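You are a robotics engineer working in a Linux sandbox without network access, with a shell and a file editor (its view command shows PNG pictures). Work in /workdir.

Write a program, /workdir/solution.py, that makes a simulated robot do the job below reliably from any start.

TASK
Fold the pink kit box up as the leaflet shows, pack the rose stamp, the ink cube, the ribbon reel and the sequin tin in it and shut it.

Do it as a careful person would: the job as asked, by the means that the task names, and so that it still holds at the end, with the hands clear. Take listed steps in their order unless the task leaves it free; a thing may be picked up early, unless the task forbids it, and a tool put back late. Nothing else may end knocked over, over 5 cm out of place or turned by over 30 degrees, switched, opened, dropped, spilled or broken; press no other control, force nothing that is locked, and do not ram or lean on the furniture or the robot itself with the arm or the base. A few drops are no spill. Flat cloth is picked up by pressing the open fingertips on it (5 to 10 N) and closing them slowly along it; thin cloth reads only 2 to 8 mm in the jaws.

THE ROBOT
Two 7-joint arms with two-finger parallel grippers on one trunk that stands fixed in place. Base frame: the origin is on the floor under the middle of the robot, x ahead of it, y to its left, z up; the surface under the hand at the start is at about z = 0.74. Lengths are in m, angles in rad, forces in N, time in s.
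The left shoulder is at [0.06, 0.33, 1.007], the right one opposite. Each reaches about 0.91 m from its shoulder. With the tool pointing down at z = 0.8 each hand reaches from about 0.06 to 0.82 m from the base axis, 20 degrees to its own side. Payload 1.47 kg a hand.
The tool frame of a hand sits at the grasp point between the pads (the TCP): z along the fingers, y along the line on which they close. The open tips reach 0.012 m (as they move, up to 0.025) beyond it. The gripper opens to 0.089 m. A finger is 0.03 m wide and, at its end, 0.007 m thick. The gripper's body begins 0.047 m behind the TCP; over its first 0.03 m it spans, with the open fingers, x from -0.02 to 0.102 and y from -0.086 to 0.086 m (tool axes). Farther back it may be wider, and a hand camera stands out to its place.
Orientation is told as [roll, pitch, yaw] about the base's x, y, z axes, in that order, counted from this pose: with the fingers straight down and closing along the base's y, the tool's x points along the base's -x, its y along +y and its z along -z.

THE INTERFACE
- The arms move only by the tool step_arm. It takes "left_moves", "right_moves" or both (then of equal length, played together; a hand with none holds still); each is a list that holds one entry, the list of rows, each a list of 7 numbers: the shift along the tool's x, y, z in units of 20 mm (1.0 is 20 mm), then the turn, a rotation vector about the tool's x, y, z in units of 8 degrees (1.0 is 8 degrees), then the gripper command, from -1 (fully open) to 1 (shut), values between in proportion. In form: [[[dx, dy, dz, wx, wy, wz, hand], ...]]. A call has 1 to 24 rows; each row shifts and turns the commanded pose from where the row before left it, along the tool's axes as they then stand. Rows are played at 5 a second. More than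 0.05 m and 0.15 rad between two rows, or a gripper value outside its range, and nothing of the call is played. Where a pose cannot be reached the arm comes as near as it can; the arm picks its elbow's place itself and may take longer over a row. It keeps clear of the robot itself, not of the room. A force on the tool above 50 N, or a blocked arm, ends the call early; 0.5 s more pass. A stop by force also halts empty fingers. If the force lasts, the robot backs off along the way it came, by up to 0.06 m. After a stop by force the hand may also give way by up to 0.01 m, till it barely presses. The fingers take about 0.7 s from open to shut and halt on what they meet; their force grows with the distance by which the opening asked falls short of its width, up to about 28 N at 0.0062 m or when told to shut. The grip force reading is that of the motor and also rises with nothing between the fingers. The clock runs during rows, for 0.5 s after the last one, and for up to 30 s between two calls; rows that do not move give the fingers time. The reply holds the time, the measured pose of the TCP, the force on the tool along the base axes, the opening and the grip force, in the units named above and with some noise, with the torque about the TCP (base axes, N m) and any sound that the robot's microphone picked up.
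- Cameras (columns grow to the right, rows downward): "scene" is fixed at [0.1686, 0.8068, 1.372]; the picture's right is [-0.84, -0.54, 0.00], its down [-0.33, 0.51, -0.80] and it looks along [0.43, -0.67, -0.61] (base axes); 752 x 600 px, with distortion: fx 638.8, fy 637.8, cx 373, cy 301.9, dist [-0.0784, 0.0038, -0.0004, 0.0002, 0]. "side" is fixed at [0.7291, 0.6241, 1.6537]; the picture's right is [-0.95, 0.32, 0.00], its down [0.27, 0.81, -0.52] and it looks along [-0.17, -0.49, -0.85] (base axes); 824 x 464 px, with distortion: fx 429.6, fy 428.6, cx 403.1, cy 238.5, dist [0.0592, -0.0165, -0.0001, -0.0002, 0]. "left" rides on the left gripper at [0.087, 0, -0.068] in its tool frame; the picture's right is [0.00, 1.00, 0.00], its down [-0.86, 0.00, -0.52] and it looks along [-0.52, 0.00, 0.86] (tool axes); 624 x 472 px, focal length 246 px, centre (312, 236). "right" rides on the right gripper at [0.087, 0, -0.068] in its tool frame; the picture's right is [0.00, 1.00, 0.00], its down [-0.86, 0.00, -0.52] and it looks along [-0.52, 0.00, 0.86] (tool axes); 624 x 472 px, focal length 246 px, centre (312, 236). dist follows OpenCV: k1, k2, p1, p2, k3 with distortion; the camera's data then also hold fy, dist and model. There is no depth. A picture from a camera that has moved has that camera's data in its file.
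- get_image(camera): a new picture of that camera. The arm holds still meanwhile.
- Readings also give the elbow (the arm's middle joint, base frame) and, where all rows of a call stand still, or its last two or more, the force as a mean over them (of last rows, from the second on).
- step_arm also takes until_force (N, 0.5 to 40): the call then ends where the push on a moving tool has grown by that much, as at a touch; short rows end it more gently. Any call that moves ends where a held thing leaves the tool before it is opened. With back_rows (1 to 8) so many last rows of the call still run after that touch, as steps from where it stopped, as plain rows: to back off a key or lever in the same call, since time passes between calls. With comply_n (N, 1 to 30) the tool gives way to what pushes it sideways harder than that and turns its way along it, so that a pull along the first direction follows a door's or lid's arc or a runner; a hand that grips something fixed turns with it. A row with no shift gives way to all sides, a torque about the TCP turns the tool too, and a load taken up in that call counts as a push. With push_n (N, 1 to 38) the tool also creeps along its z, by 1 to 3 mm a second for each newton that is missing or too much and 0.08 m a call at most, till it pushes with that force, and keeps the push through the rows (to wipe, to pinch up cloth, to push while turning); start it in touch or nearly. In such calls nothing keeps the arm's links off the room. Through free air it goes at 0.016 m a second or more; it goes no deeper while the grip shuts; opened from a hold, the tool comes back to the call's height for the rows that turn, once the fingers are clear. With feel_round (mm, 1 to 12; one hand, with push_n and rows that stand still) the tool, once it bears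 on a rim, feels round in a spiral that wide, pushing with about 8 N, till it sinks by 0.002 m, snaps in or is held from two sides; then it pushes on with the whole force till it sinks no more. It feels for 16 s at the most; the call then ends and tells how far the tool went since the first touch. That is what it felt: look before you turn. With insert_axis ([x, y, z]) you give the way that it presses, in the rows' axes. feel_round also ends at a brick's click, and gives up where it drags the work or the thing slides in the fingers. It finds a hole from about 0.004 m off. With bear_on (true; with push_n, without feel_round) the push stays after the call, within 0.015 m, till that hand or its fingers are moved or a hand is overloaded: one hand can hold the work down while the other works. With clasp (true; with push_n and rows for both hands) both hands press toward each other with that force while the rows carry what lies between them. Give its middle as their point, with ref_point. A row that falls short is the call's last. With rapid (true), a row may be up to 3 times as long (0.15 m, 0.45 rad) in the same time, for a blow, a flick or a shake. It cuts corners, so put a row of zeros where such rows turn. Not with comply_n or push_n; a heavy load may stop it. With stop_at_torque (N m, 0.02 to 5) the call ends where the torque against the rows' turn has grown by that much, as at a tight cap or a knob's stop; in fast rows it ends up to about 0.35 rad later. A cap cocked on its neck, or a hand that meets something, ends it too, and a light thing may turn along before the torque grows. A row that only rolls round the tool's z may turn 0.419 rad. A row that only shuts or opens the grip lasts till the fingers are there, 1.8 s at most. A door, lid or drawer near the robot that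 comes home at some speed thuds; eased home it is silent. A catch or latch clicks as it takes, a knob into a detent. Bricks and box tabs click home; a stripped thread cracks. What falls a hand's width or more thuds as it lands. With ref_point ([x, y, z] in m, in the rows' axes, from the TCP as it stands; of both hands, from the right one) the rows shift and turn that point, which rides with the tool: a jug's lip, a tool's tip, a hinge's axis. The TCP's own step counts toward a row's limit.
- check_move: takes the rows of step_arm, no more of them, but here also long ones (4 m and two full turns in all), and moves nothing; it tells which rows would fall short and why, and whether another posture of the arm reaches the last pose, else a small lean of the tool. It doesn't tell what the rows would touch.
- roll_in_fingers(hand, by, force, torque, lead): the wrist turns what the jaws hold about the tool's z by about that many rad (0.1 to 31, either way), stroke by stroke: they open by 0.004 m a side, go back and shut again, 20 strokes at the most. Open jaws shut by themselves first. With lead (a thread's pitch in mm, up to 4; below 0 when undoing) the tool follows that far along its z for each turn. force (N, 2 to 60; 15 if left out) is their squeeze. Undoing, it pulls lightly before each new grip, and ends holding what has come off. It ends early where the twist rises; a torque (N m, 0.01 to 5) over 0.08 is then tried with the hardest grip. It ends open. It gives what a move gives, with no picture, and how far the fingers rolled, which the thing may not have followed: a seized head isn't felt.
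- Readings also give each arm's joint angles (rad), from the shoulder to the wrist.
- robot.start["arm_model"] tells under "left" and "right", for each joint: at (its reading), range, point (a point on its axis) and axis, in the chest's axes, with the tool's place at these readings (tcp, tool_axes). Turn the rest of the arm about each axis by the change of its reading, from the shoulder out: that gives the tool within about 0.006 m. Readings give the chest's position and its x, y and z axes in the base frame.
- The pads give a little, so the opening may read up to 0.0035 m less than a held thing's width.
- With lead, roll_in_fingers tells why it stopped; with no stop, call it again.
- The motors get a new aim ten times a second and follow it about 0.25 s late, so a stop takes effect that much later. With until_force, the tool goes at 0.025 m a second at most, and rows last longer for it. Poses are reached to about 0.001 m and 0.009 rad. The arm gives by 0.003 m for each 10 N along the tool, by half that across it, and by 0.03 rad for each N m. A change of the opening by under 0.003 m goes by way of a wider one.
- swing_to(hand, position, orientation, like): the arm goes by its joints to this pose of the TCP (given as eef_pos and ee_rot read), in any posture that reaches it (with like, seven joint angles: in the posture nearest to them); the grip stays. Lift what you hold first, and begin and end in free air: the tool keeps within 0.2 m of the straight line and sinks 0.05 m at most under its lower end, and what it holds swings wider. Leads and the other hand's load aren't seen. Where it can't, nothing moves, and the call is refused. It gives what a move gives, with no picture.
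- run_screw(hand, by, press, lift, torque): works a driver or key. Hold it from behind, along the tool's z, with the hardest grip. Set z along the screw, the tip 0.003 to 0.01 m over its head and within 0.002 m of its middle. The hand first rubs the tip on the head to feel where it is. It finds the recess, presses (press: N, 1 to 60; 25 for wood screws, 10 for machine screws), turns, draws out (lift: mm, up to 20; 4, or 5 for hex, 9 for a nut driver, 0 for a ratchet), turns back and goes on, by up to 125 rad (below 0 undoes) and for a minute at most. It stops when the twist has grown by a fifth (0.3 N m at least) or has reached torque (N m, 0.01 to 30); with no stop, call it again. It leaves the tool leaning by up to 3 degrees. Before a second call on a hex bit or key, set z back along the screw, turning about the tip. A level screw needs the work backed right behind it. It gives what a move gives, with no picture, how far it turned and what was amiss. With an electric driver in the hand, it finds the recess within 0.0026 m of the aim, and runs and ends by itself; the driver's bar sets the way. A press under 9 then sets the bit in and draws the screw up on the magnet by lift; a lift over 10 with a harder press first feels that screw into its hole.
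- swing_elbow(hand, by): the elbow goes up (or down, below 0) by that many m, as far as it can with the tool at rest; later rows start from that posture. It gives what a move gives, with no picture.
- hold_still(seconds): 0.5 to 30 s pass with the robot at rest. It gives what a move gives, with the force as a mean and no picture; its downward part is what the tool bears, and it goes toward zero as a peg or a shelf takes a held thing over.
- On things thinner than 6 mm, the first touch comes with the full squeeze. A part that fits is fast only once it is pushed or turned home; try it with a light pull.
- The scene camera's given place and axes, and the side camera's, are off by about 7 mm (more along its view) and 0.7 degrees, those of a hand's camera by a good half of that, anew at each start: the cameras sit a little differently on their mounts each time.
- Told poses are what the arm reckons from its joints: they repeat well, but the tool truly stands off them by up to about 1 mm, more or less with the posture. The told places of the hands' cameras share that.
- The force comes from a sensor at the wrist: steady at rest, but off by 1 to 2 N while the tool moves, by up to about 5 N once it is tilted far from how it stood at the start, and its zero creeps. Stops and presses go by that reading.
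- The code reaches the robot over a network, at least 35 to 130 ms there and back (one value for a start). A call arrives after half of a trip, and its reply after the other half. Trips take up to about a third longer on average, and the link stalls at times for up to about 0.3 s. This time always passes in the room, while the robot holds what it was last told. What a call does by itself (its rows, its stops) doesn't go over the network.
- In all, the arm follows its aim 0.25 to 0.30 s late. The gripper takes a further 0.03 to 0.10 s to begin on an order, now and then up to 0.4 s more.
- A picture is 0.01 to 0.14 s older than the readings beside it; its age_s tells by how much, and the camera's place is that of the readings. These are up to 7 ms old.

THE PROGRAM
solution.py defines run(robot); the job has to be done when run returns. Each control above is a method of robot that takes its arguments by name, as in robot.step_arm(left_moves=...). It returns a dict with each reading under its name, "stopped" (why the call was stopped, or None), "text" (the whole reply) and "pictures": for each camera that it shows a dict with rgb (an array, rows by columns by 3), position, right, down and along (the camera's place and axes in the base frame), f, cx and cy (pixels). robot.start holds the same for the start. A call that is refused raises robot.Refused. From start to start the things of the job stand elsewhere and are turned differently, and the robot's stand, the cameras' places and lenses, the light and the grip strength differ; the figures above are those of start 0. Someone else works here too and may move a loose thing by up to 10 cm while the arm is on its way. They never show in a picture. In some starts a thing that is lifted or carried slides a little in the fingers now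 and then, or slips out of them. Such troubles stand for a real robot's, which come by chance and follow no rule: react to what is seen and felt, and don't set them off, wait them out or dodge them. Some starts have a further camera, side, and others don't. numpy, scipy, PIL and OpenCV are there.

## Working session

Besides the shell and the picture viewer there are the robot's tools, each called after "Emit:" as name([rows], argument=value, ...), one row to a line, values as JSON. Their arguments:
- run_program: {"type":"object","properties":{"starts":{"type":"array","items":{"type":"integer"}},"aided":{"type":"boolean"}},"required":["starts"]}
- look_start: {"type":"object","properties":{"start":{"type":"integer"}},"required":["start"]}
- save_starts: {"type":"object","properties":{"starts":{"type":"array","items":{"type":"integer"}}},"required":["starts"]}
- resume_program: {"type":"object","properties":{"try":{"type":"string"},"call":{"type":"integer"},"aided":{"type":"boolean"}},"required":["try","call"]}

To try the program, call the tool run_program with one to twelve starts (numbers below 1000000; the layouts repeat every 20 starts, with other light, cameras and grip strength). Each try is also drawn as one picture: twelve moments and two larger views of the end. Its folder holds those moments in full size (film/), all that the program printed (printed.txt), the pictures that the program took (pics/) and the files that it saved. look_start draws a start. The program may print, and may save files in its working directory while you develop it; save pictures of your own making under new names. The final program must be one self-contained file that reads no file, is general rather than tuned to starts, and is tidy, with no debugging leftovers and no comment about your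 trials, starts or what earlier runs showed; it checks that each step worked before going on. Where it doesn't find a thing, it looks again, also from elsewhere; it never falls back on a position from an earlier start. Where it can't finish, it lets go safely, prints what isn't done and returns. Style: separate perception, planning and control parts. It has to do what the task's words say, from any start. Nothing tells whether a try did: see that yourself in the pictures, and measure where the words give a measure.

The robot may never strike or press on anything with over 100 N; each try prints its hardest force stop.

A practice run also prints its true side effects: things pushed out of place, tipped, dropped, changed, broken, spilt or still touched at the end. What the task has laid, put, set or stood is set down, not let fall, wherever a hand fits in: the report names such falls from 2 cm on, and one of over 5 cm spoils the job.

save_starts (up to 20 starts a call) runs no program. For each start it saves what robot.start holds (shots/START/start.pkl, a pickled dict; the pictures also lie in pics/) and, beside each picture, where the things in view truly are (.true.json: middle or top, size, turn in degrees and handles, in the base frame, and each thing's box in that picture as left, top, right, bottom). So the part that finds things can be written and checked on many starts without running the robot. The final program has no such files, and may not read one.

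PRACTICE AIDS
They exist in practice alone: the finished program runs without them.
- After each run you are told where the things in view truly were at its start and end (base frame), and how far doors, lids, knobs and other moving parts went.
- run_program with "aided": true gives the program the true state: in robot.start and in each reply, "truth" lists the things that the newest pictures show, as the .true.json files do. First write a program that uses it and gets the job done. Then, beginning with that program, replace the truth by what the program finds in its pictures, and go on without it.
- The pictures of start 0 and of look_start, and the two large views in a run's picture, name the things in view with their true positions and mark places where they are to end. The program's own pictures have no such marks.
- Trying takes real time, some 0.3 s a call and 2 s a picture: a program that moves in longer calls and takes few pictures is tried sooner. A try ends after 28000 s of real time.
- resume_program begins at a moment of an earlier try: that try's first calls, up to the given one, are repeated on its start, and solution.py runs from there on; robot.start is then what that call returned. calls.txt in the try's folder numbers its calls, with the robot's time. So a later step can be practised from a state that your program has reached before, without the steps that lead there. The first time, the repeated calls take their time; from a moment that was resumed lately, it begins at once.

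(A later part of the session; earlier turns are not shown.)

```bash
cd /workdir && ls && ls src && wc -l src/* && cat src/a_head.py src/b_model.py
```

```text
P.py
e1.py
e2.py
e3.py
lib0.py
mk.sh
pics
runs
s1.py
shots
solution.py
src
start0
summ.py
t1.py
t2.py
t3.py
t4.py
t5.py
t6.py
t7.py
t8.py
t9.py
tj.py
v
vz.py
a_head.py
b_model.py
c_view.py
c_zz.py
d_arms.py
dbg.py
  118 src/a_head.py
  120 src/b_model.py
  183 src/c_view.py
   25 src/c_zz.py
  143 src/d_arms.py
   28 src/dbg.py
  617 total
"""Fold the pink kit box, pack four things in it and shut it.

Lengths are in mm and angles in degrees, except at the robot's interface.
"""
import re
from collections import namedtuple

import cv2
import numpy as np
from scipy import ndimage, optimize, stats
from scipy.spatial.transform import Rotation


class Trouble(Exception):
    """A step did not work."""


# =============================================================================
# Geometry
# =============================================================================

X, Y, Z = np.eye(3)


def vec(*values):
    return np.array(values, float)


def unit(v):
    return v / np.linalg.norm(v, axis=-1, keepdims=True)


def cos(angle):
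    return np.cos(np.radians(angle))


def sin(angle):
    return np.sin(np.radians(angle))


def wrap(angle, period=360.0):
    return (angle + period / 2) % period - period / 2


def heading(v):
    return np.degrees(np.arctan2(v[1], v[0]))


def turn(axis, angle):
    return cv2.Rodrigues(np.radians(angle) * np.asarray(axis, float))[0]


OPEN = 89.0
FINGER_HALF_WIDTH = 15.0
FINGER_END = 6.5

Pose = namedtuple("Pose", "tcp axes gap")


def tip_reach(gap):
    """How far the fingertips stand beyond the TCP; they ride on 55 mm links."""
    return np.sqrt(55.0 ** 2 - (gap / 2 - 9.0) ** 2) - 29.9


def hand_axes(camera, lean_x=0.0, lean_y=0.0):
    """Tool axes with the fingers down, the camera to one side and the wrist leant to +x, +y."""
    upright = np.column_stack([camera, np.cross(-Z, camera), -Z])
    return turn(Y, lean_x) @ turn(X, -lean_y) @ upright


def tip_pose(point, axes, gap, offset=(0, 0, 0)):
    """The pose that puts the middle of the fingertips, plus offset, on point."""
    return Pose(np.asarray(point, float) - offset - axes[:, 2] * tip_reach(gap), axes, gap)


def tip_of(pose):
    return pose.tcp + pose.axes[:, 2] * tip_reach(pose.gap)


def shifted(pose, by):
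    return pose._replace(tcp=pose.tcp + by)


SIDES = {"left": 1, "right": -1}


def shoulder(hand):
    return vec(60, 330 * SIDES[hand], 1007)


def spare_reach(hand, pose):
    """How much farther from its shoulder the wrist could be (base frame)."""
    to_flange = pose.tcp - 247 * pose.axes[:, 2] - shoulder(hand)
    along = to_flange @ pose.axes[:, 2]
    return 648 - np.hypot(along, np.sqrt(to_flange @ to_flange - along ** 2) - 76)


class Frame:
    """The box's frame: origin on the table under its floor, y to the lid, x away from the robot.

    The blank is symmetric, so with the lid on the robot's right the frame is a mirrored one.
    """

    def __init__(self, origin, yaw, lid_side):
        self.origin, self.yaw, self.lid_side = np.array(origin, float), yaw, lid_side
        self.axes = turn(Z, yaw) @ np.diag([1.0, lid_side, 1.0])

    def to_base(self, points):
        return np.asarray(points, float) @ self.axes.T + self.origin

    def to_box(self, points):
        return (np.asarray(points, float) - self.origin) @ self.axes

    def pose(self, pose):
        axes = self.axes @ pose.axes @ np.diag([1.0, self.lid_side, 1.0])
        return Pose(self.to_base(pose.tcp), axes, pose.gap)


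def hand_boxes(gap):
    """The hand as boxes (low and high corner, tool axes): fingers, knuckles, body and, last, the camera."""
    pad, tip = gap / 2, tip_reach(gap)
    half = [((-15, pad, tip - 12), (15, pad + 7, tip)),
            ((-15, pad, tip - 30), (15, pad + 12, tip - 12)),
            ((-16, pad, tip - 42), (16, pad + 20, tip - 30)),
            ((-18, pad, tip - 52), (18, pad + 27, tip - 42)),
            ((-20, min(pad, 25), -80), (20, pad + 43, tip - 52))]
    other = [((lo[0], -hi[1], lo[2]), (hi[0], -lo[1], hi[2])) for lo, hi in half]
    body = [((-38, -52, -300), (38, 52, -47)), ((-58, -30, -125), (-38, 30, -80)), ((38, -25, -105), (116, 25, -55))]
    return np.array(half + other + body, float)


# =============================================================================
# The blank and the things to pack
# =============================================================================

CARD = 3.0
ACROSS = {-1: "near", 1: "far"}
ALONG = {-1: "front", 1: "back"}

Panel = namedtuple("Panel", "parent hinge out outline")


def cut_blank():
    """Each panel as it lies flat in the box's frame, with the crease that joins it to its parent."""
    panels = {}

    def add(name, parent, hinge, out, outline, both_halves=False):
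        outline = np.array(outline, float)
        if both_halves:
            outline = np.vstack([outline, outline[::-1] * (-1, 1)])
        if cv2.contourArea(outline.astype(np.float32), oriented=True) < 0:
            outline = outline[::-1]
        panels[name] = Panel(parent, hinge + CARD / 2 * Z, out, outline)

    add("floor", None, 0 * Y, Y, [(84, -89), (84, 89)], True)
    add("front wall", "floor", -89 * Y, -Y, [(85.5, -89), (85.5, -140)], True)
    add("wall top", "front wall", -140 * Y, -Y, [(81, -140), (81, -147)], True)
    add("inner wall", "wall top", -147 * Y, -Y, [(81, -147), (79, -196)], True)
    add("back wall", "floor", 89 * Y, Y, [(84, 89), (84, 140)], True)
    add("lid", "back wall", 140 * Y, Y, [(80, 140), (80, 308)], True)
    add("flap", "lid", 308 * Y, Y, [(75, 308), (63, 351)], True)
    for x, across in ACROSS.items():
        add(f"{across} tab", "inner wall", -196 * Y, -Y, np.multiply([(30, -196), (63, -196), (62, -199), (31, -199)], (x, 1)))
        add(f"{across} side", "floor", 84 * x * X, x * X, np.multiply([(84, -86), (136, -86), (136, 86), (84, 86)], (x, 1)))
        wing = [(80, 145), (103, 157), (117, 173), (123, 191), (123, 284), (80, 298)]
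        add(f"{across} wing", "lid", 80 * x * X, x * X, np.multiply(wing, (x, 1)))
        for y, along in ALONG.items():
            ear = [(88, 86), (134, 86), (134, 125), (124, 145), (88, 145)]
            add(f"{across} {along} ear", f"{across} side", 86 * y * Y, y * Y, np.multiply(ear, (x, y)))
    return panels


PANELS = cut_blank()


class Shape:
    """The blank with its creases bent by the given angles."""

    def __init__(self, angles):
        self.angles = angles
        self.placing = {None: (np.eye(3), 0 * Z)}
        for name, panel in PANELS.items():
            axes, shift = self.placing[panel.parent]
            bend = turn(np.cross(panel.out, Z), angles.get(name, 0.0))
            self.placing[name] = (axes @ bend, shift + axes @ (panel.hinge - bend @ panel.hinge))

    def bent(self, angles):
        return Shape({**self.angles, **angles})

    def place(self, name, flat, depth=CARD / 2):
        axes, shift = self.placing[name]
        return flat @ axes[:, :2].T + depth * axes[:, 2] + shift

    def surface(self, spacing):
        """Points spread over all panels."""
        points = []
        for name, panel in PANELS.items():
            rim = rim_of(panel.outline, spacing, 0)[0]
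            middle = rim.mean(axis=0)
            rings = np.arange(1, 0, -spacing / np.abs(rim - middle).max())
            points += [self.place(name, middle + ring * (rim - middle))[::round(1 / ring)] for ring in rings]
        return np.vstack(points)

    def first_hit(self, eye, points):
        """At what fraction of the way from the eye to each point the line of sight meets card."""
        first = np.full(len(points), np.inf)
        for name, panel in PANELS.items():
            axes, shift = self.placing[name]
            start, ways = (eye - shift) @ axes, (points - eye) @ axes
            share = (CARD * (start[2] > CARD / 2) - start[2]) / (ways[:, 2] + 1e-9)
            offsets = (start[:2] + share[:, None] * ways[:, :2])[:, None] - panel.outline
            inward = (np.roll(panel.outline, -1, axis=0) - panel.outline)[:, ::-1] * (-1, 1)
            met = (share > 0) & ((offsets * inward).sum(axis=2) >= 0).all(axis=1)
            first[met] = np.minimum(first, share)[met]
        return first

    def edges(self, names, eye, spacing):
        """Points on the rims of the panels' faces toward the eye, with the ways along and off the rim."""
        parts = []
        for name in names:
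            axes, shift = self.placing[name]
            points, along = rim_of(PANELS[name].outline, spacing, 3)
            face = CARD * ((eye - shift) @ axes[:, 2] > CARD / 2)
            parts.append([self.place(name, points, face), along @ axes[:, :2].T, (along[:, ::-1] * (1, -1)) @ axes[:, :2].T])
        return np.concatenate(parts, axis=1)


def rim_of(outline, spacing, margin):
    """Points along an outline that keep a margin from its corners, and its direction at each."""
    points, along = [], []
    for a, b in zip(outline, np.roll(outline, -1, axis=0)):
        length = np.linalg.norm(b - a)
        for distance in np.linspace(margin, length - margin, max(0, int((length - 2 * margin) // spacing) + 1)):
            points.append(a + distance * (b - a) / length)
            along.append((b - a) / length)
    return np.array(points), np.array(along)
```

```bash
cd /workdir && cat src/c_view.py src/c_zz.py src/d_arms.py src/dbg.py
```

```text
# =============================================================================
# Perception: pictures
# =============================================================================

CARD_COLOUR = np.exp([0.30, 0.0, 0.06])
PINK = np.float32([0.63, -1.0, 0.37])  # reads zero on grey and on wood
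IS_CARD = 0.11  # pink over brightness


def white_balance(picture):
    """Gains that give the card, the largest pink thing in sight, its own colour."""
    pixels = cv2.blur(picture["rgb"].astype(np.float32) + 1, (5, 5)).reshape(-1, 3)
    red, green, blue = pixels.T
    card = pixels[(red * blue > 1.3 * green ** 2) & (red > 1.1 * blue) & (red > 60) & (red < 250)]
    if len(card) < 300:
        return np.ones(3)
    return CARD_COLOUR / np.median(card / card[:, 1:2], axis=0)


class View:
    """A picture with its camera's place. mount corrects that: a shift and a turn in the camera's axes."""

    def __init__(self, camera, picture, gains, mount, hands):
        self.camera, self.mount, self.hands = camera, mount, hands
        self.told_eye = 1000 * np.asarray(picture["position"], float)
        self.told_axes = np.column_stack([picture[name] for name in ("right", "down", "along")])
        self.focal = vec(picture["f"], picture.get("fy", picture["f"]))
        self.centre = vec(picture["cx"], picture["cy"]) - 0.5
        self.radial = np.asarray(picture.get("dist", (0, 0)))[:2]
        self.rgb = cv2.GaussianBlur((picture["rgb"] * gains).astype(np.float32) + 1, (0, 0), 0.7)

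    @property
    def eye(self):
        return self.told_eye + self.told_axes @ self.mount[:3]

    def project(self, points):
        local = (points - self.eye) @ self.told_axes @ turn(self.mount[3:], 1.0)
        flat = np.where(local[..., 2:] > 1, local[..., :2], 9.0) / np.maximum(local[..., 2:], 1)
        square = np.minimum((flat ** 2).sum(axis=-1, keepdims=True), 1.5)
        return flat * (1 + self.radial[0] * square + self.radial[1] * square ** 2) * self.focal + self.centre

    def colours(self, pixels):
        return cv2.remap(self.rgb, pixels.astype(np.float32), None, cv2.INTER_LINEAR, borderMode=cv2.BORDER_REPLICATE)

    def shows(self, points):
        """Which points lie in the picture with neither hand in the way."""
        pixels = self.project(points)
        shown = ((pixels > 4) & (pixels < vec(*self.rgb.shape[1::-1]) - 5)).all(axis=-1)
        for hand, pose in self.hands.items():
            start = (self.eye - pose.tcp) @ pose.axes
            ways = (points[shown] - self.eye) @ pose.axes + 1e-9
            clear = np.ones(len(ways), bool)
            for low, high in hand_boxes(pose.gap)[:-1 if hand == self.camera else None]:
                a, b = (low - 4 - start) / ways, (high + 4 - start) / ways
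                clear &= np.minimum(a, b).max(axis=1).clip(0) > np.maximum(a, b).min(axis=1).clip(None, 1)
            shown[shown] = clear
        return shown

    def from_above(self, points):
        """The colours at a grid of points, and which of them are really seen."""
        return self.colours(self.project(points)), self.shows(points)


def pinkness(colours):
    return colours @ PINK / (colours.mean(axis=-1) + 5)


def grid(low, high, cell, z):
    """Points on a level, x down the rows and y along the columns."""
    return np.stack(np.meshgrid(np.arange(low[0], high[0], cell), np.arange(low[1], high[1], cell), z, indexing="ij"), -1)[:, :, 0]


# =============================================================================
# Perception: the box
# =============================================================================

WORKSPACE = vec(100, -760), vec(1060, 760)


def search_box(views, shape, table):
    """The frame, to some mm, in which most of the shape falls on pink."""
    cell, reach = 6.0, 64
    points = shape.surface(12)
    levels = np.round(points[:, 2] / 20) * 20
    votes = {}
    for level in np.unique(levels):
        seen = [view.from_above(grid(*WORKSPACE, cell, table + max(level, CARD))) for view in views]
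        vote = sum(np.where(pinkness(colours) > IS_CARD, 1.0, -1.0) * shown for colours, shown in seen)
        votes[level] = np.pad(vote / np.maximum(sum(shown for _, shown in seen), 1), reach).astype(np.float32)
    best = []
    for yaw in np.arange(-180.0, 180.0, 2.5):
        cells = np.round(points @ turn(Z, yaw).T / cell).astype(int)[:, :2] + reach
        score = 0
        for level, vote in votes.items():
            stencil = np.zeros((2 * reach + 1,) * 2, np.float32)
            np.add.at(stencil, tuple(cells[levels == level].T), 1)
            score = score + cv2.matchTemplate(vote, stencil, cv2.TM_CCORR)
        best.append((score.max(), yaw, np.unravel_index(score.argmax(), score.shape)))
    _, yaw, at = max(best)
    return Frame([*(WORKSPACE[0] + cell * np.array(at)), table], wrap(yaw, 180), 1 if -90 <= yaw < 90 else -1)


def visible_edges(view, frame, shape, names, spacing):
    """The panels' edge points in sight: where, their pixels, the picture's way off the card, and if card lies there too."""
    eye = frame.to_box(view.eye)
    points, along, off = shape.edges(names, eye, spacing)
    pixels, ahead, beside = (view.project(frame.to_base(p)) for p in (points, points + along, points + off))
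    normals = unit((ahead - pixels)[:, ::-1] * (1, -1) + 1e-9)
    scale = ((beside - pixels) * normals).sum(axis=1, keepdims=True)
    normals, scale = normals * np.sign(scale), np.abs(scale).clip(0.01)
    seen = (scale[:, 0] > 0.15) & view.shows(frame.to_base(points)) & (shape.first_hit(eye, points - off) > 0.99)
    on_card = np.isfinite(np.minimum(*(shape.first_hit(eye, points + off * step / scale) for step in (1.5, 4))))
    return points[seen], pixels[seen], normals[seen], on_card[seen]


def pink_profiles(view, pixels, normals, steps):
    colours = view.colours(pixels[:, None] + steps[:, None] * normals[:, None])
    return colours @ PINK, pinkness(colours)


def match_outline(view, frame, shape, firm, reach):
    """Pair outline points that lie on the table or on firm panels with the nearby pixels where the pink ends."""
    parts = []
    for names, highest in (([name for name in PANELS if name not in firm], 2 * CARD), (["floor", *firm], np.inf)):
        points, pixels, normals, on_card = visible_edges(view, frame, shape, names, 6)
        parts.append(np.hstack([points, pixels, normals])[~on_card & (points[:, 2] < highest)])
    points, pixels, normals = np.hsplit(np.vstack(parts), [3, 5])
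    if not len(points):
        return points, pixels, normals, 0
    steps = np.arange(-reach - 3, reach + 3.1, 0.5)
    pink, share = pink_profiles(view, pixels, normals, steps)
    inside, outside, fall = pink[:, :-12], pink[:, 12:], pink[:, 4:-8] - pink[:, 8:-4]
    ends = (share[:, :-12] > IS_CARD) & (outside < 0.5 * inside)
    peak = (fall * ends).argmax(axis=1)[:, None]
    weights = (fall - 0.5 * np.take_along_axis(fall, peak, 1)).clip(1e-6) * (np.abs(np.arange(fall.shape[1]) - peak) < 6)
    found = pixels + normals * (weights @ steps[6:-6] / weights.sum(axis=1))[:, None]
    good = ends.any(axis=1)
    return points[good], found[good], normals[good], len(points)


MOUNT_DOUBT = vec(4, 4, 5, 0.4, 0.4, 0.4)


def fit_box(views, frame, shape, firm=(), mounts=()):
    """Refine the frame, and the given camera mounts, on the outline; also returns the share of it that fits."""
    told = np.ravel(mounts)

    def moved(change):
        for mount, values in zip(mounts, change[3:].reshape(-1, 6)):
            mount[:] = values
        return Frame(frame.origin + change[:3] * (X + Y), frame.yaw + change[2], frame.lid_side)

    def misses(change):
        trial = moved(change)
        return np.concatenate([((view.project(trial.to_base(points)) - found) * normals).sum(axis=1)
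                               for view, (points, found, normals, _) in zip(views, matches)])

    def costs(change):
        miss = misses(change)
        doubt = np.r_[10, 10, 3, np.tile(MOUNT_DOUBT / 3, len(mounts))]
        return np.r_[miss / (1 + (miss / tolerance) ** 2) ** 0.4, change / doubt]

    change = np.r_[0, 0, 0, told]
    for reach, tolerance in ((16, 5), (8, 2), (4, 1), (3, 0.7)):
        matches = [match_outline(view, moved(change), shape, firm, reach) for view in views]
        change = optimize.least_squares(costs, change).x
    fitting = np.sum(np.abs(misses(change)) < 2.0)
    return moved(change), fitting / max(sum(match[3] for match in matches), 40)


def edge_support(views, frame, shape, names):
    """How clearly the pink falls off along the panels' cut edges in the pictures, from 0 to 1."""
    total, count = 0.0, 8
    for view in views:
        points, pixels, normals, _ = visible_edges(view, frame, shape, names, 5)
        if len(points):
            pink, share = pink_profiles(view, pixels, normals, vec(-2.5, -1.0, 1.0))
            fall = (pink[:, 1] - pink[:, 2]) / pink.max(axis=1).clip(1)
            total += (fall.clip(0, 1) * (share[:, 0] > IS_CARD)).sum()
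            count += len(points)
    return total / count


def yellowness(colours):
    return np.log(colours[..., 1] / colours[..., 2])


def is_wood(colours):
    return (np.abs(yellowness(colours) - 0.3) < 0.17) & (np.abs(pinkness(colours)) < 0.06)


def find_table_edge(views, table):
    """The table's near edge as x at y = 0 and its slope."""
    points, found = grid((120, -500), (680, 500), 2.0, table), []
    for view in views:
        colours, shown = view.from_above(points)
        wood = is_wood(colours) & shown
        floor = ~wood & shown & (pinkness(colours) < IS_CARD)
        before = ndimage.minimum_filter1d(floor, 11, axis=0, origin=5)
        after = ndimage.minimum_filter1d(wood, 7, axis=0, origin=-3)
        found.append(points[1:][before[:-1] & after[1:]])
    found = np.vstack(found)
    if len(found) < 40:
        raise Trouble("the table's edge is not in sight")
    line = stats.siegelslopes(found[:, 0] - 1, found[:, 1])
    return line.intercept, line.slope


# =============================================================================
# Control: the arms
# =============================================================================

TOOL_DOWN = np.diag([-1.0, 1.0, -1.0])
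FAST, SLOW = 35.0, 6.0  # mm a row
ROW_TURN = 7.5  # degrees a row


def twist_between(a, b):
    return Rotation.from_matrix(a.axes.T @ b.axes).as_rotvec(degrees=True)


def between(a, b, count):
    """So many even steps from one pose to another."""
    twist = twist_between(a, b)
    return [Pose(a.tcp + t * (b.tcp - a.tcp), a.axes @ turn(twist, t), a.gap + t * (b.gap - a.gap))
            for t in np.arange(1, count + 1) / count]


def subdivide(start, poses, step):
    """The poses, with enough others between them for each to be one row from the last."""
    path = []
    for a, b in zip([start] + list(poses), poses):
        rows = max(np.linalg.norm(b.tcp - a.tcp) / step, np.linalg.norm(twist_between(a, b)) / ROW_TURN, 1)
        path += between(a, b, np.ceil(rows))
    return path


class Arms:
    """Moves the hands through absolute poses in the base frame."""

    def __init__(self, robot):
        self.robot = robot
        self.reading = robot.start
        self.aim = {hand: self.pose(hand) for hand in SIDES}
        self.unloaded = {}
        self.clicks = 0

    def pose(self, hand):
        axes = Rotation.from_euler("xyz", self.reading[hand + "_ee_rot"]).as_matrix() @ TOOL_DOWN
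        gap = float(np.clip(1000 * self.reading[hand + "_finger_gap"], 0, OPEN))
        return Pose(1000 * np.array(self.reading[hand + "_eef_pos"]), axes, gap)

    def force(self, hand):
        return np.array(self.reading[hand + "_wrist_force"])

    def _note(self, reading):
        self.reading = reading
        self.clicks += "click" in reading["text"]

    def _rows(self, hand, path):
        """The rows that lead from the hand's aim through a path of near poses."""
        rows = []
        for last, pose in zip([self.aim[hand]] + path, path):
            grip = np.clip(1 - 2 * pose.gap / OPEN, -1, 1)
            rows.append(np.r_[last.axes.T @ (pose.tcp - last.tcp) / 20, twist_between(last, pose) / 8, grip].tolist())
        return rows

    def play(self, paths, carrying=False, **options):
        """Play equally long paths, one for each hand; returns why it was stopped, or None."""
        while length := len(next(iter(paths.values()))):
            count = length % 24 or 24
            moves = {hand + "_moves": [self._rows(hand, path[:count])] for hand, path in paths.items()}
            self._note(self.robot.step_arm(**moves, **options))
            stopped = self.reading["stopped"]
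            if row := re.search(r"row (\d+)", stopped or ""):
                count = int(np.clip(int(row[1]), 1, count))
            if "out of reach" in self.reading["text"]:
                stopped = stopped or "a pose was out of reach"
            for hand, path in paths.items():
                self.aim[hand] = self.pose(hand)._replace(gap=path[count - 1].gap) if stopped else path[count - 1]
            if stopped and (carrying or "left the tool" not in stopped):
                return stopped
            # Card that slides off a finger also counts as a thing leaving the tool: catch up and go on.
            paths = {hand: (between(self.aim[hand], path[count - 1], 3) if stopped else []) + path[count:]
                     for hand, path in paths.items()}
        return None

    def move(self, hand, poses, step=FAST, settle=0, **options):
        """Go through the poses and rest for some rows; returns why it was stopped, or None."""
        return self.play({hand: subdivide(self.aim[hand], poses, step) + [poses[-1]] * settle}, **options)

    def go(self, hand, poses, step=FAST, settle=0):
        """A move that has to arrive."""
        stopped = self.move(hand, poses, step, settle)
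        if stopped:
            raise Trouble(stopped)

    def shift(self, hand, by, step=FAST, settle=0):
        self.go(hand, [shifted(self.aim[hand], by)], step, settle)

    def touch(self, hand, by, force, step=2.0):
        """Shift until the push has grown by force; tells whether it did."""
        return self.move(hand, [shifted(self.aim[hand], by)], step, until_force=force) is not None

    def grip(self, hand, gap):
        self.move(hand, [self.aim[hand]._replace(gap=gap)], settle=2)
        return self.pose(hand).gap

    def bear_down(self, hand, force, air):
        """Come down through air mm, press, and keep the push while the other hand works.

        A loaded wrist gives outward, which would drag the work: the aim draws back as it presses.
        """
        zero = self.force(hand)
        near = shifted(self.aim[hand], -air * Z)
        outward = unit((near.tcp - shoulder(hand)) * (X + Y))
        self.go(hand, [near, shifted(near, -force * (0.4 * Z + 0.25 * outward))], 3.0)
        for _ in range(3):
            drag = (self.force(hand) - zero) * (X + Y)
            self.move(hand, [shifted(self.aim[hand], 0.8 * drag)], 2.0, 2, push_n=force, bear_on=True,
                      insert_axis=(near.axes.T @ -Z).tolist())
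            if np.linalg.norm((self.force(hand) - zero)[:2]) < 2.0:
                break
        self.unloaded[hand] = near

    def lift(self, hand, height):
        """Raise the fingertips to this z at least, first easing off any push."""
        poses = [self.unloaded.pop(hand)] if hand in self.unloaded else []
        start = (poses or [self.aim[hand]])[0]
        if height > tip_of(start)[2] + 1:
            path = subdivide(self.aim[hand], poses + [shifted(start, 4 * Z)], 5.0) if poses else []
            self.go(hand, path + [shifted(start, (height - tip_of(start)[2]) * Z)], settle=1)
            self.aim[hand] = self.pose(hand)._replace(gap=start.gap)

    def swing(self, hand, pose):
        """Go through free air into the posture with the elbow up."""
        side = SIDES[hand]
        wrist = pose.tcp - 250 * pose.axes[:, 2] - shoulder(hand)
        inward = -side * heading(wrist)
        roll = wrap(inward + side * heading(pose.axes[:, 0]))
        stretch = (np.linalg.norm(wrist[:2]) - 400) / 200
        like = [np.radians(inward), 0.1 + 0.6 * stretch, 0, 2.1 - 0.8 * stretch, 0, 1.0, np.radians(roll)]
        self._note(self.robot.swing_to(
            hand=hand, position=(pose.tcp / 1000).tolist(), like=[float(q) for q in like],
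            orientation=Rotation.from_matrix(pose.axes @ TOOL_DOWN).as_euler("xyz").tolist()))
        if self.reading["stopped"]:
            self.aim[hand] = self.pose(hand)._replace(gap=self.aim[hand].gap)
            raise Trouble(self.reading["stopped"])
        self.aim[hand] = pose._replace(gap=self.aim[hand].gap)


SH={'inner wall':'IW','wall top':'WT','front wall':'FW','back wall':'BW','lid':'LID','lid flap':'FL','left lid wing':'LW','right lid wing':'RW','left side':'LS','right side':'RS','left front ear':'LFE','right front ear':'RFE','left back ear':'LBE','right back ear':'RBE'}
PREV={}
def tr(r):
    o={};b=''
    for t in r.get('truth',[]):
        if 'now' in t and t['name'][13:] in SH: o[SH[t['name'][13:]]]=t['now']
        if t['name']=='pink kit box': b=f"box {t['centre'][0]*1000:.0f},{t['centre'][1]*1000:.0f},{t['yaw']:.0f}"+(f" tilt{t['tilt']}" if t['tilt'] else '')
    return b+' '+' '.join(f'{k}={o[k]:.0f}' for k in SH.values() if k in o and abs(o[k]-PREV.get(k,0))>1.4 and not PREV.update({k:o[k]}))
def true_frame(r):
    T={t['name']:t for t in r['truth']}; b=T['pink kit box']; yaw=b['yaw']
    ls=1 if abs(yaw)<90 else -1
    return Frame([b['centre'][0]*1000,b['centre'][1]*1000,740.3],wrap(yaw,180),ls)
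def f1(v): return ','.join(f'{x:.1f}' for x in v)
def show(J,n,h):
    A=J.arms; p=A.pose(h)
    print(n,f"t{A.reading['t']:.0f} c{NC[0]} tip",f1(J.frame.to_box(tip_of(p))),f'g{p.gap:.1f} F',f1(A.force(h)@J.frame.axes),tr(A.reading))
NC=[0]
def spy(robot):
    class R:
        start=robot.start; Refused=robot.Refused
        def __getattr__(s,k):
            def f(**kw):
                r=getattr(robot,k)(**kw); NC[0]+=1
                for l in r['text'].split('\n'):
                    if not l.startswith(('t:','left_','right_','chest','taken','stops so','hardest')) and 'joints allow' not in l and 'as was asked' not in l and l.strip(): print(f'  [{NC[0]}]',l[:170])
                return r
            return f
    return R()
```

```bash
cd /workdir && cat tj.py
```

```text
Crease = namedtuple("Crease", "point out length")
class Job:
    def __init__(s,robot):
        s.robot=robot; s.arms=Arms(robot); s.look()
        s.L,s.F=('left','right') if s.frame.lid_side>0 else ('right','left')
    def look(s,cam='scene'):
        r=s.robot.get_image(camera=cam)
        try: s.frame=true_frame(r)
        except KeyError: print('no box in truth')
        
    def out(s,h): return Y if h==s.L else -Y
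    def go(s,h,poses,step=FAST,settle=0): s.arms.go(h,[s.frame.pose(p) for p in poses],step,settle)
    def rise(s,h,z=100): s.arms.lift(h,s.frame.origin[2]+z)
    def reach(s,h,pose,z=100):
        s.rise(h,z); s.go(h,[shifted(pose,Z*(z-tip_of(pose)[2])),shifted(pose,Z*12),pose])
    def park(s,h,y):
        s.rise(h); s.arms.swing(h,s.frame.pose(tip_pose([0,y,170],hand_axes(s.out(h)),OPEN)))
    def hold(s,h,x,y,gap,lean,force):
        o=s.out(h); ax=hand_axes(o,0,lean*o[1])
        s.reach(h,tip_pose([x,y,7],ax,gap,ax[:,0]*13)); s.arms.bear_down(h,force,4); show(s,'hold',h)
    def arc(s,c,a,r): return c.point+r*(c.out*cos(a)+Z*sin(a))
    def pad(s,c,cam,gap=OPEN,lean=4):
        ax=hand_axes(cam,*(lean*c.out[:2])); pad=ax[:,1]*np.sign(ax[:,1]@c.out)*gap/2
        return lambda p: tip_pose(p,ax,gap,pad)
    def nail(s,h,c,cam,to=32,press=9):
        P=s.pad(c,cam)
        s.reach(h,P(s.arc(c,0,c.length+8)+6*Z),80)
        s.arms.touch(h,-12*Z,3,1.0)
        z=s.frame.to_box(s.arms.pose(h).tcp)[2]-P(c.point).tcp[2]
        s.go(h,[P(s.arc(c,0,c.length+d)+Z*(z-1.)) for d in (5,-5)],5)
        e=(s.frame.to_box(s.arms.pose(h).tcp)-P(c.point).tcp)@c.out; show(s,f'z {z:.1f} edge {e-c.length:.1f}',h)
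        c=c._replace(point=c.point+(e-c.length)*c.out)
        def at(a): return s.pad(c,cam,OPEN,np.interp(a,[45,95],[4,-8]))(s.arc(c,a,c.length)+Z*(z-(a==0))-press*(c.out*cos(a-15)+.4*Z*max(0,sin(a-15))))
        s.go(h,[at(a) for a in (0,0,10,20,30,to)],10); show(s,'nail',h)
        s.go(h,[P(s.arc(c,a,c.length+12)) for a in np.linspace(to-8,to*.15,4)],15); show(s,'rel',h)
        return z
    def fold(s,h,c,cam,to,z0,wait):
        L=c.length; P=s.pad(c,cam)
        s.go(h,[P(s.arc(c,0,L+10)+Z*4),P(s.arc(c,0,L+6)+Z*z0)],15)
        s.go(h,[P(s.arc(c,0,L-4)+Z*z0)]+[P(s.arc(c,a,L-7)+Z*min(z0,0)*(1-a/45)) for a in(10,20,30)],5); show(s,'30',h)
        Q=lambda a,r: s.pad(c,cam,np.interp(a,[45,100],[OPEN,45]))(s.arc(c,a,r))
        s.go(h,[Q(a,np.interp(a,[40,90],[L-7,L-9])) for a in np.linspace(40,to,12)],10,1); show(s,'to',h)
        s.arms.reading=s.robot.hold_still(seconds=wait); show(s,'wait',h)
        s.go(h,[Q(a,r) for a,r in((to-20,L-9),(115,L-2),(100,L+12))],12); s.rise(h,80); show(s,'rel',h)
    def side(s,sx):
        s.hold(s.L,*((-22,65,OPEN,18,32) if sx>0 else (10,65,55,18,30)))
        c=Crease(vec(84*sx,-62,0),X*sx,52)
        if sx>0: z=s.nail(s.F,c._replace(point=vec(84,-10,0)),-Y,32,8)+.5
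        else: z=-6; s.reach(s.F,s.pad(c,-Y)(s.arc(c,0,62)+6*Z),80); s.look(s.F)
        s.fold(s.F,c,-Y,152,z,20)
    def wing(s,sx):
        s.hold(s.F,*((-25,162,OPEN,22,32) if sx>0 else (5,162,50,22,30)))
        c=Crease(vec(80*sx,276,0),X*sx,43)
        if sx>0: z=s.nail(s.L,c._replace(point=vec(80,232,0)),Y,32,8)+.5
        else: z=-6; s.reach(s.L,s.pad(c,Y)(s.arc(c,0,53)+6*Z),80)
        s.look(s.L); s.fold(s.L,c,Y,158,z,15)
    def flap(s):
        s.hold(s.F,0,175,60,25,32)
        c=Crease(vec(0,308,0),Y,43)
        z=s.nail(s.L,c,X,32,8)+.5
        s.look(s.L); s.fold(s.L,c,X,172,z,15)
    def ear(s,h,sx):
        o=s.out(h); ax=hand_axes(o); n=-sx*X
        hinge=vec(84*sx,0,10)+86*o
        def P(a,r=46):
            gap=r*sin(max(a,90))+np.interp(a,[120,158],[14,3])
            return tip_pose(hinge+15*o+r*(o*cos(a)+n*sin(a))-n*gap/2,ax,gap)
        s.reach(h,shifted(P(0),38*sx*X),90)
        s.go(h,[P(a) for a in np.linspace(0,158,12)],14,4); show(s,'ear',h)
        s.go(h,[P(a) for a in (135,110,85,60)],25); s.rise(h,90); show(s,'rel',h)
    def shove(s,goal):
        f=s.frame; dyaw=goal.yaw-f.yaw
        mid=vec(0,80,0)
        def at(t):
            g=Frame([0,0,0],f.yaw+t*dyaw,f.lid_side); g.origin=(1-t)*f.to_base(mid)+t*goal.to_base(mid)-g.to_base(mid); return g
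        pts=np.array([[x,y,0] for x in np.linspace(-110,110,6) for y in np.linspace(-160,320,12)])
        v=unit((at(.55).to_base(pts)-at(.45).to_base(pts))@at(.5).axes); Fx,Fy,_=v.mean(0); M=np.cross(pts,v).mean(0)[2]
        def score(k):
            m=M-Fy*85*(k[0] if Fy>0 else k[1])
            fx=np.linalg.solve([[1,1],[155,-300]],[Fx,m]); return min(-fx*k)
        k=max([np.array([a,b]) for a in(1,-1) for b in(1,-1)],key=score); print('corners',k,score(k))
        paths={}
        for h,sx,y in((s.F,k[0],-160),(s.L,k[1],313)):
            o=s.out(h)
            for lean in range(0,41,4):
                ax=hand_axes(o,-lean); off=ax[:,1]*np.sign(ax[0,1])*FINGER_END*-sx; off[2]=-abs(off[2])
                p=tip_pose([80.5*sx,y,0.6],ax,0,off); p0=shifted(p,7*(sx*X+o))
                if spare_reach(h,f.pose(shifted(p0,50*Z)))>12: break
            s.reach(h,p0,50); show(s,f'corner {lean}',h)
            paths[h]=[f.pose(shifted(p,3*(sx*X+o)))]+[at(t).pose(p) for t in np.linspace(0,1,20)]+[goal.pose(p)]*2+[goal.pose(p0)]
        print(s.arms.play(paths))
        for h in paths: s.rise(h)
        s.look(); print('goal',goal.origin,goal.yaw,'now',s.frame.origin,s.frame.yaw)
    def front(s):
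        F=s.F; c=Crease(vec(0,-140,0),-Y,56); P=s.pad(c,X)
        z=s.nail(F,c,X,40)
        s.go(F,[P(s.arc(c,0,62)+Z*z),P(s.arc(c,0,53)+Z*z)],5); show(s,'in',F)
        for aa in((8,16,24,32),(40,50,60),(70,80,90,100,112)):
            s.go(F,[P(s.arc(c,a,np.interp(a,[0,30,90],[53,50,48]))) for a in aa],8); show(s,f'a{aa[-1]}',F)
        s.go(F,[P(s.arc(c,a,r)) for a,r in((80,50),(50,54),(35,72))],14); show(s,'rel',F)
        s.roll()
    def roll(s):
        F=s.F
        u=lambda a: vec(0,-cos(a),sin(a)); H=vec(0,-89,1.5)
        def strad(fw,ab,gap=6,d=16): return tip_pose(H+52*u(fw)+(d+6)*u(ab),hand_axes(X,0,ab-90),gap)
        s.rise(F,70); s.go(F,[strad(0,48,30,70)],20,1)
        s.go(F,[strad(0,48,30,25),strad(0,50,20),strad(0,52)],12,1); show(s,'strad',F)
        for fw,ab in((20,62),(45,80),(70,98),(96,116)):
            s.go(F,[strad(fw,ab)],10); show(s,f'cr{fw},{ab}',F)
        s.go(F,[strad(65,102),strad(45,90),strad(45,90,25),strad(45,90,25,65)],12); show(s,'rel',F)
        s.roll2()
    def roll2(s):
        F=s.F
        u=lambda a: vec(0,-cos(a),sin(a)); H=vec(0,-89,1.5)
        def roll(fw,wt,iw,lean,lag=0,d=24,off=3.5):
            ax=hand_axes(X,0,-lean); w=-ax[:,1]; ab=fw+wt+iw
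            p=H+51*u(fw)+7*u(fw+wt)+d*u(ab)+off*u(ab-90); n=u(fw-lag+90)
            gap=np.clip(((p-H)@n+2.5)/(w@n)-3.2,0,OPEN)
            return tip_pose(p,ax,gap,w*(gap/2+3.2))
        s.go(F,[roll(40,42,4,45,0,70,20),roll(40,42,4,45,0,24,18)],20); show(s,'behind',F)
        s.go(F,[roll(*a) for a in((45,42,4,45,5),(55,48,6,45,7),(65,56,8,45,8),(74,66,11,45,8),(82,78,14,45,6))],8); show(s,'up',F)
        for a in((86,88,20,40,2,24),(88,85,45,30,0,24),(89,80,68,18,0,27),(90,78,78,6,0,34),(90,72,95,0,0,36)):
            s.go(F,[roll(*a)],7); show(s,f'roll{a}',F)
            if s.arms.force(F)[2]>30: break
        s.arms.grip(F,0); show(s,'shut',F)
        for i in range(4):
            if s.arms.force(F)[2]<-14 or s.arms.clicks or s.arms.pose(F).gap<10: break
            s.arms.shift(F,2*Z); show(s,'up',F)
        for i in range(8):
            if s.arms.force(F)[2]>28 or s.arms.clicks: break
            s.arms.shift(F,-2.5*Z); show(s,'down',F)
        s.arms.grip(F,30); show(s,'open',F); s.rise(F); show(s,'clear',F)
    def back(s):
        L=s.L; s.hold(s.F,0,-40,50,18,20); s.look('side')
        c=Crease(vec(0,89,0),Y,220.5); P=s.pad(c,X,OPEN,35)
        s.reach(L,P(s.arc(c,0,c.length+8)+6*Z),80)
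        s.arms.touch(L,-12*Z,3,1.0)
        z=s.frame.to_box(s.arms.pose(L).tcp)[2]-P(c.point).tcp[2]; show(s,f'z{z:.1f}',L)
        s.go(L,[P(s.arc(c,0,c.length+d)+Z*z) for d in (5,-5)],5); show(s,'in',L)
        for aa in ((3,10),(20,30),(40,50)):
            s.go(L,[P(s.arc(c,a,c.length-6)+Z*z) for a in aa],12); show(s,f'a{aa[-1]}',L)
        s.go(L,[P(s.arc(c,a,c.length+d)+Z*z) for a,d in ((35,-5),(22,-4),(20,20))],15); show(s,'rel',L)
        s.go(L,[P(s.arc(c,a,c.length+d)) for a,d in ((11,20),(11,-12))],15); show(s,'in',L)
        for a,r,l,g in((25,208,35,89),(40,206,45,89),(55,200,50,89),(70,195,50,89),(85,190,50,89),(100,190,50,89)):
            s.go(L,[s.pad(c,X,g,l)(s.arc(c,a,r))],15); show(s,f'a{a}',L)
```

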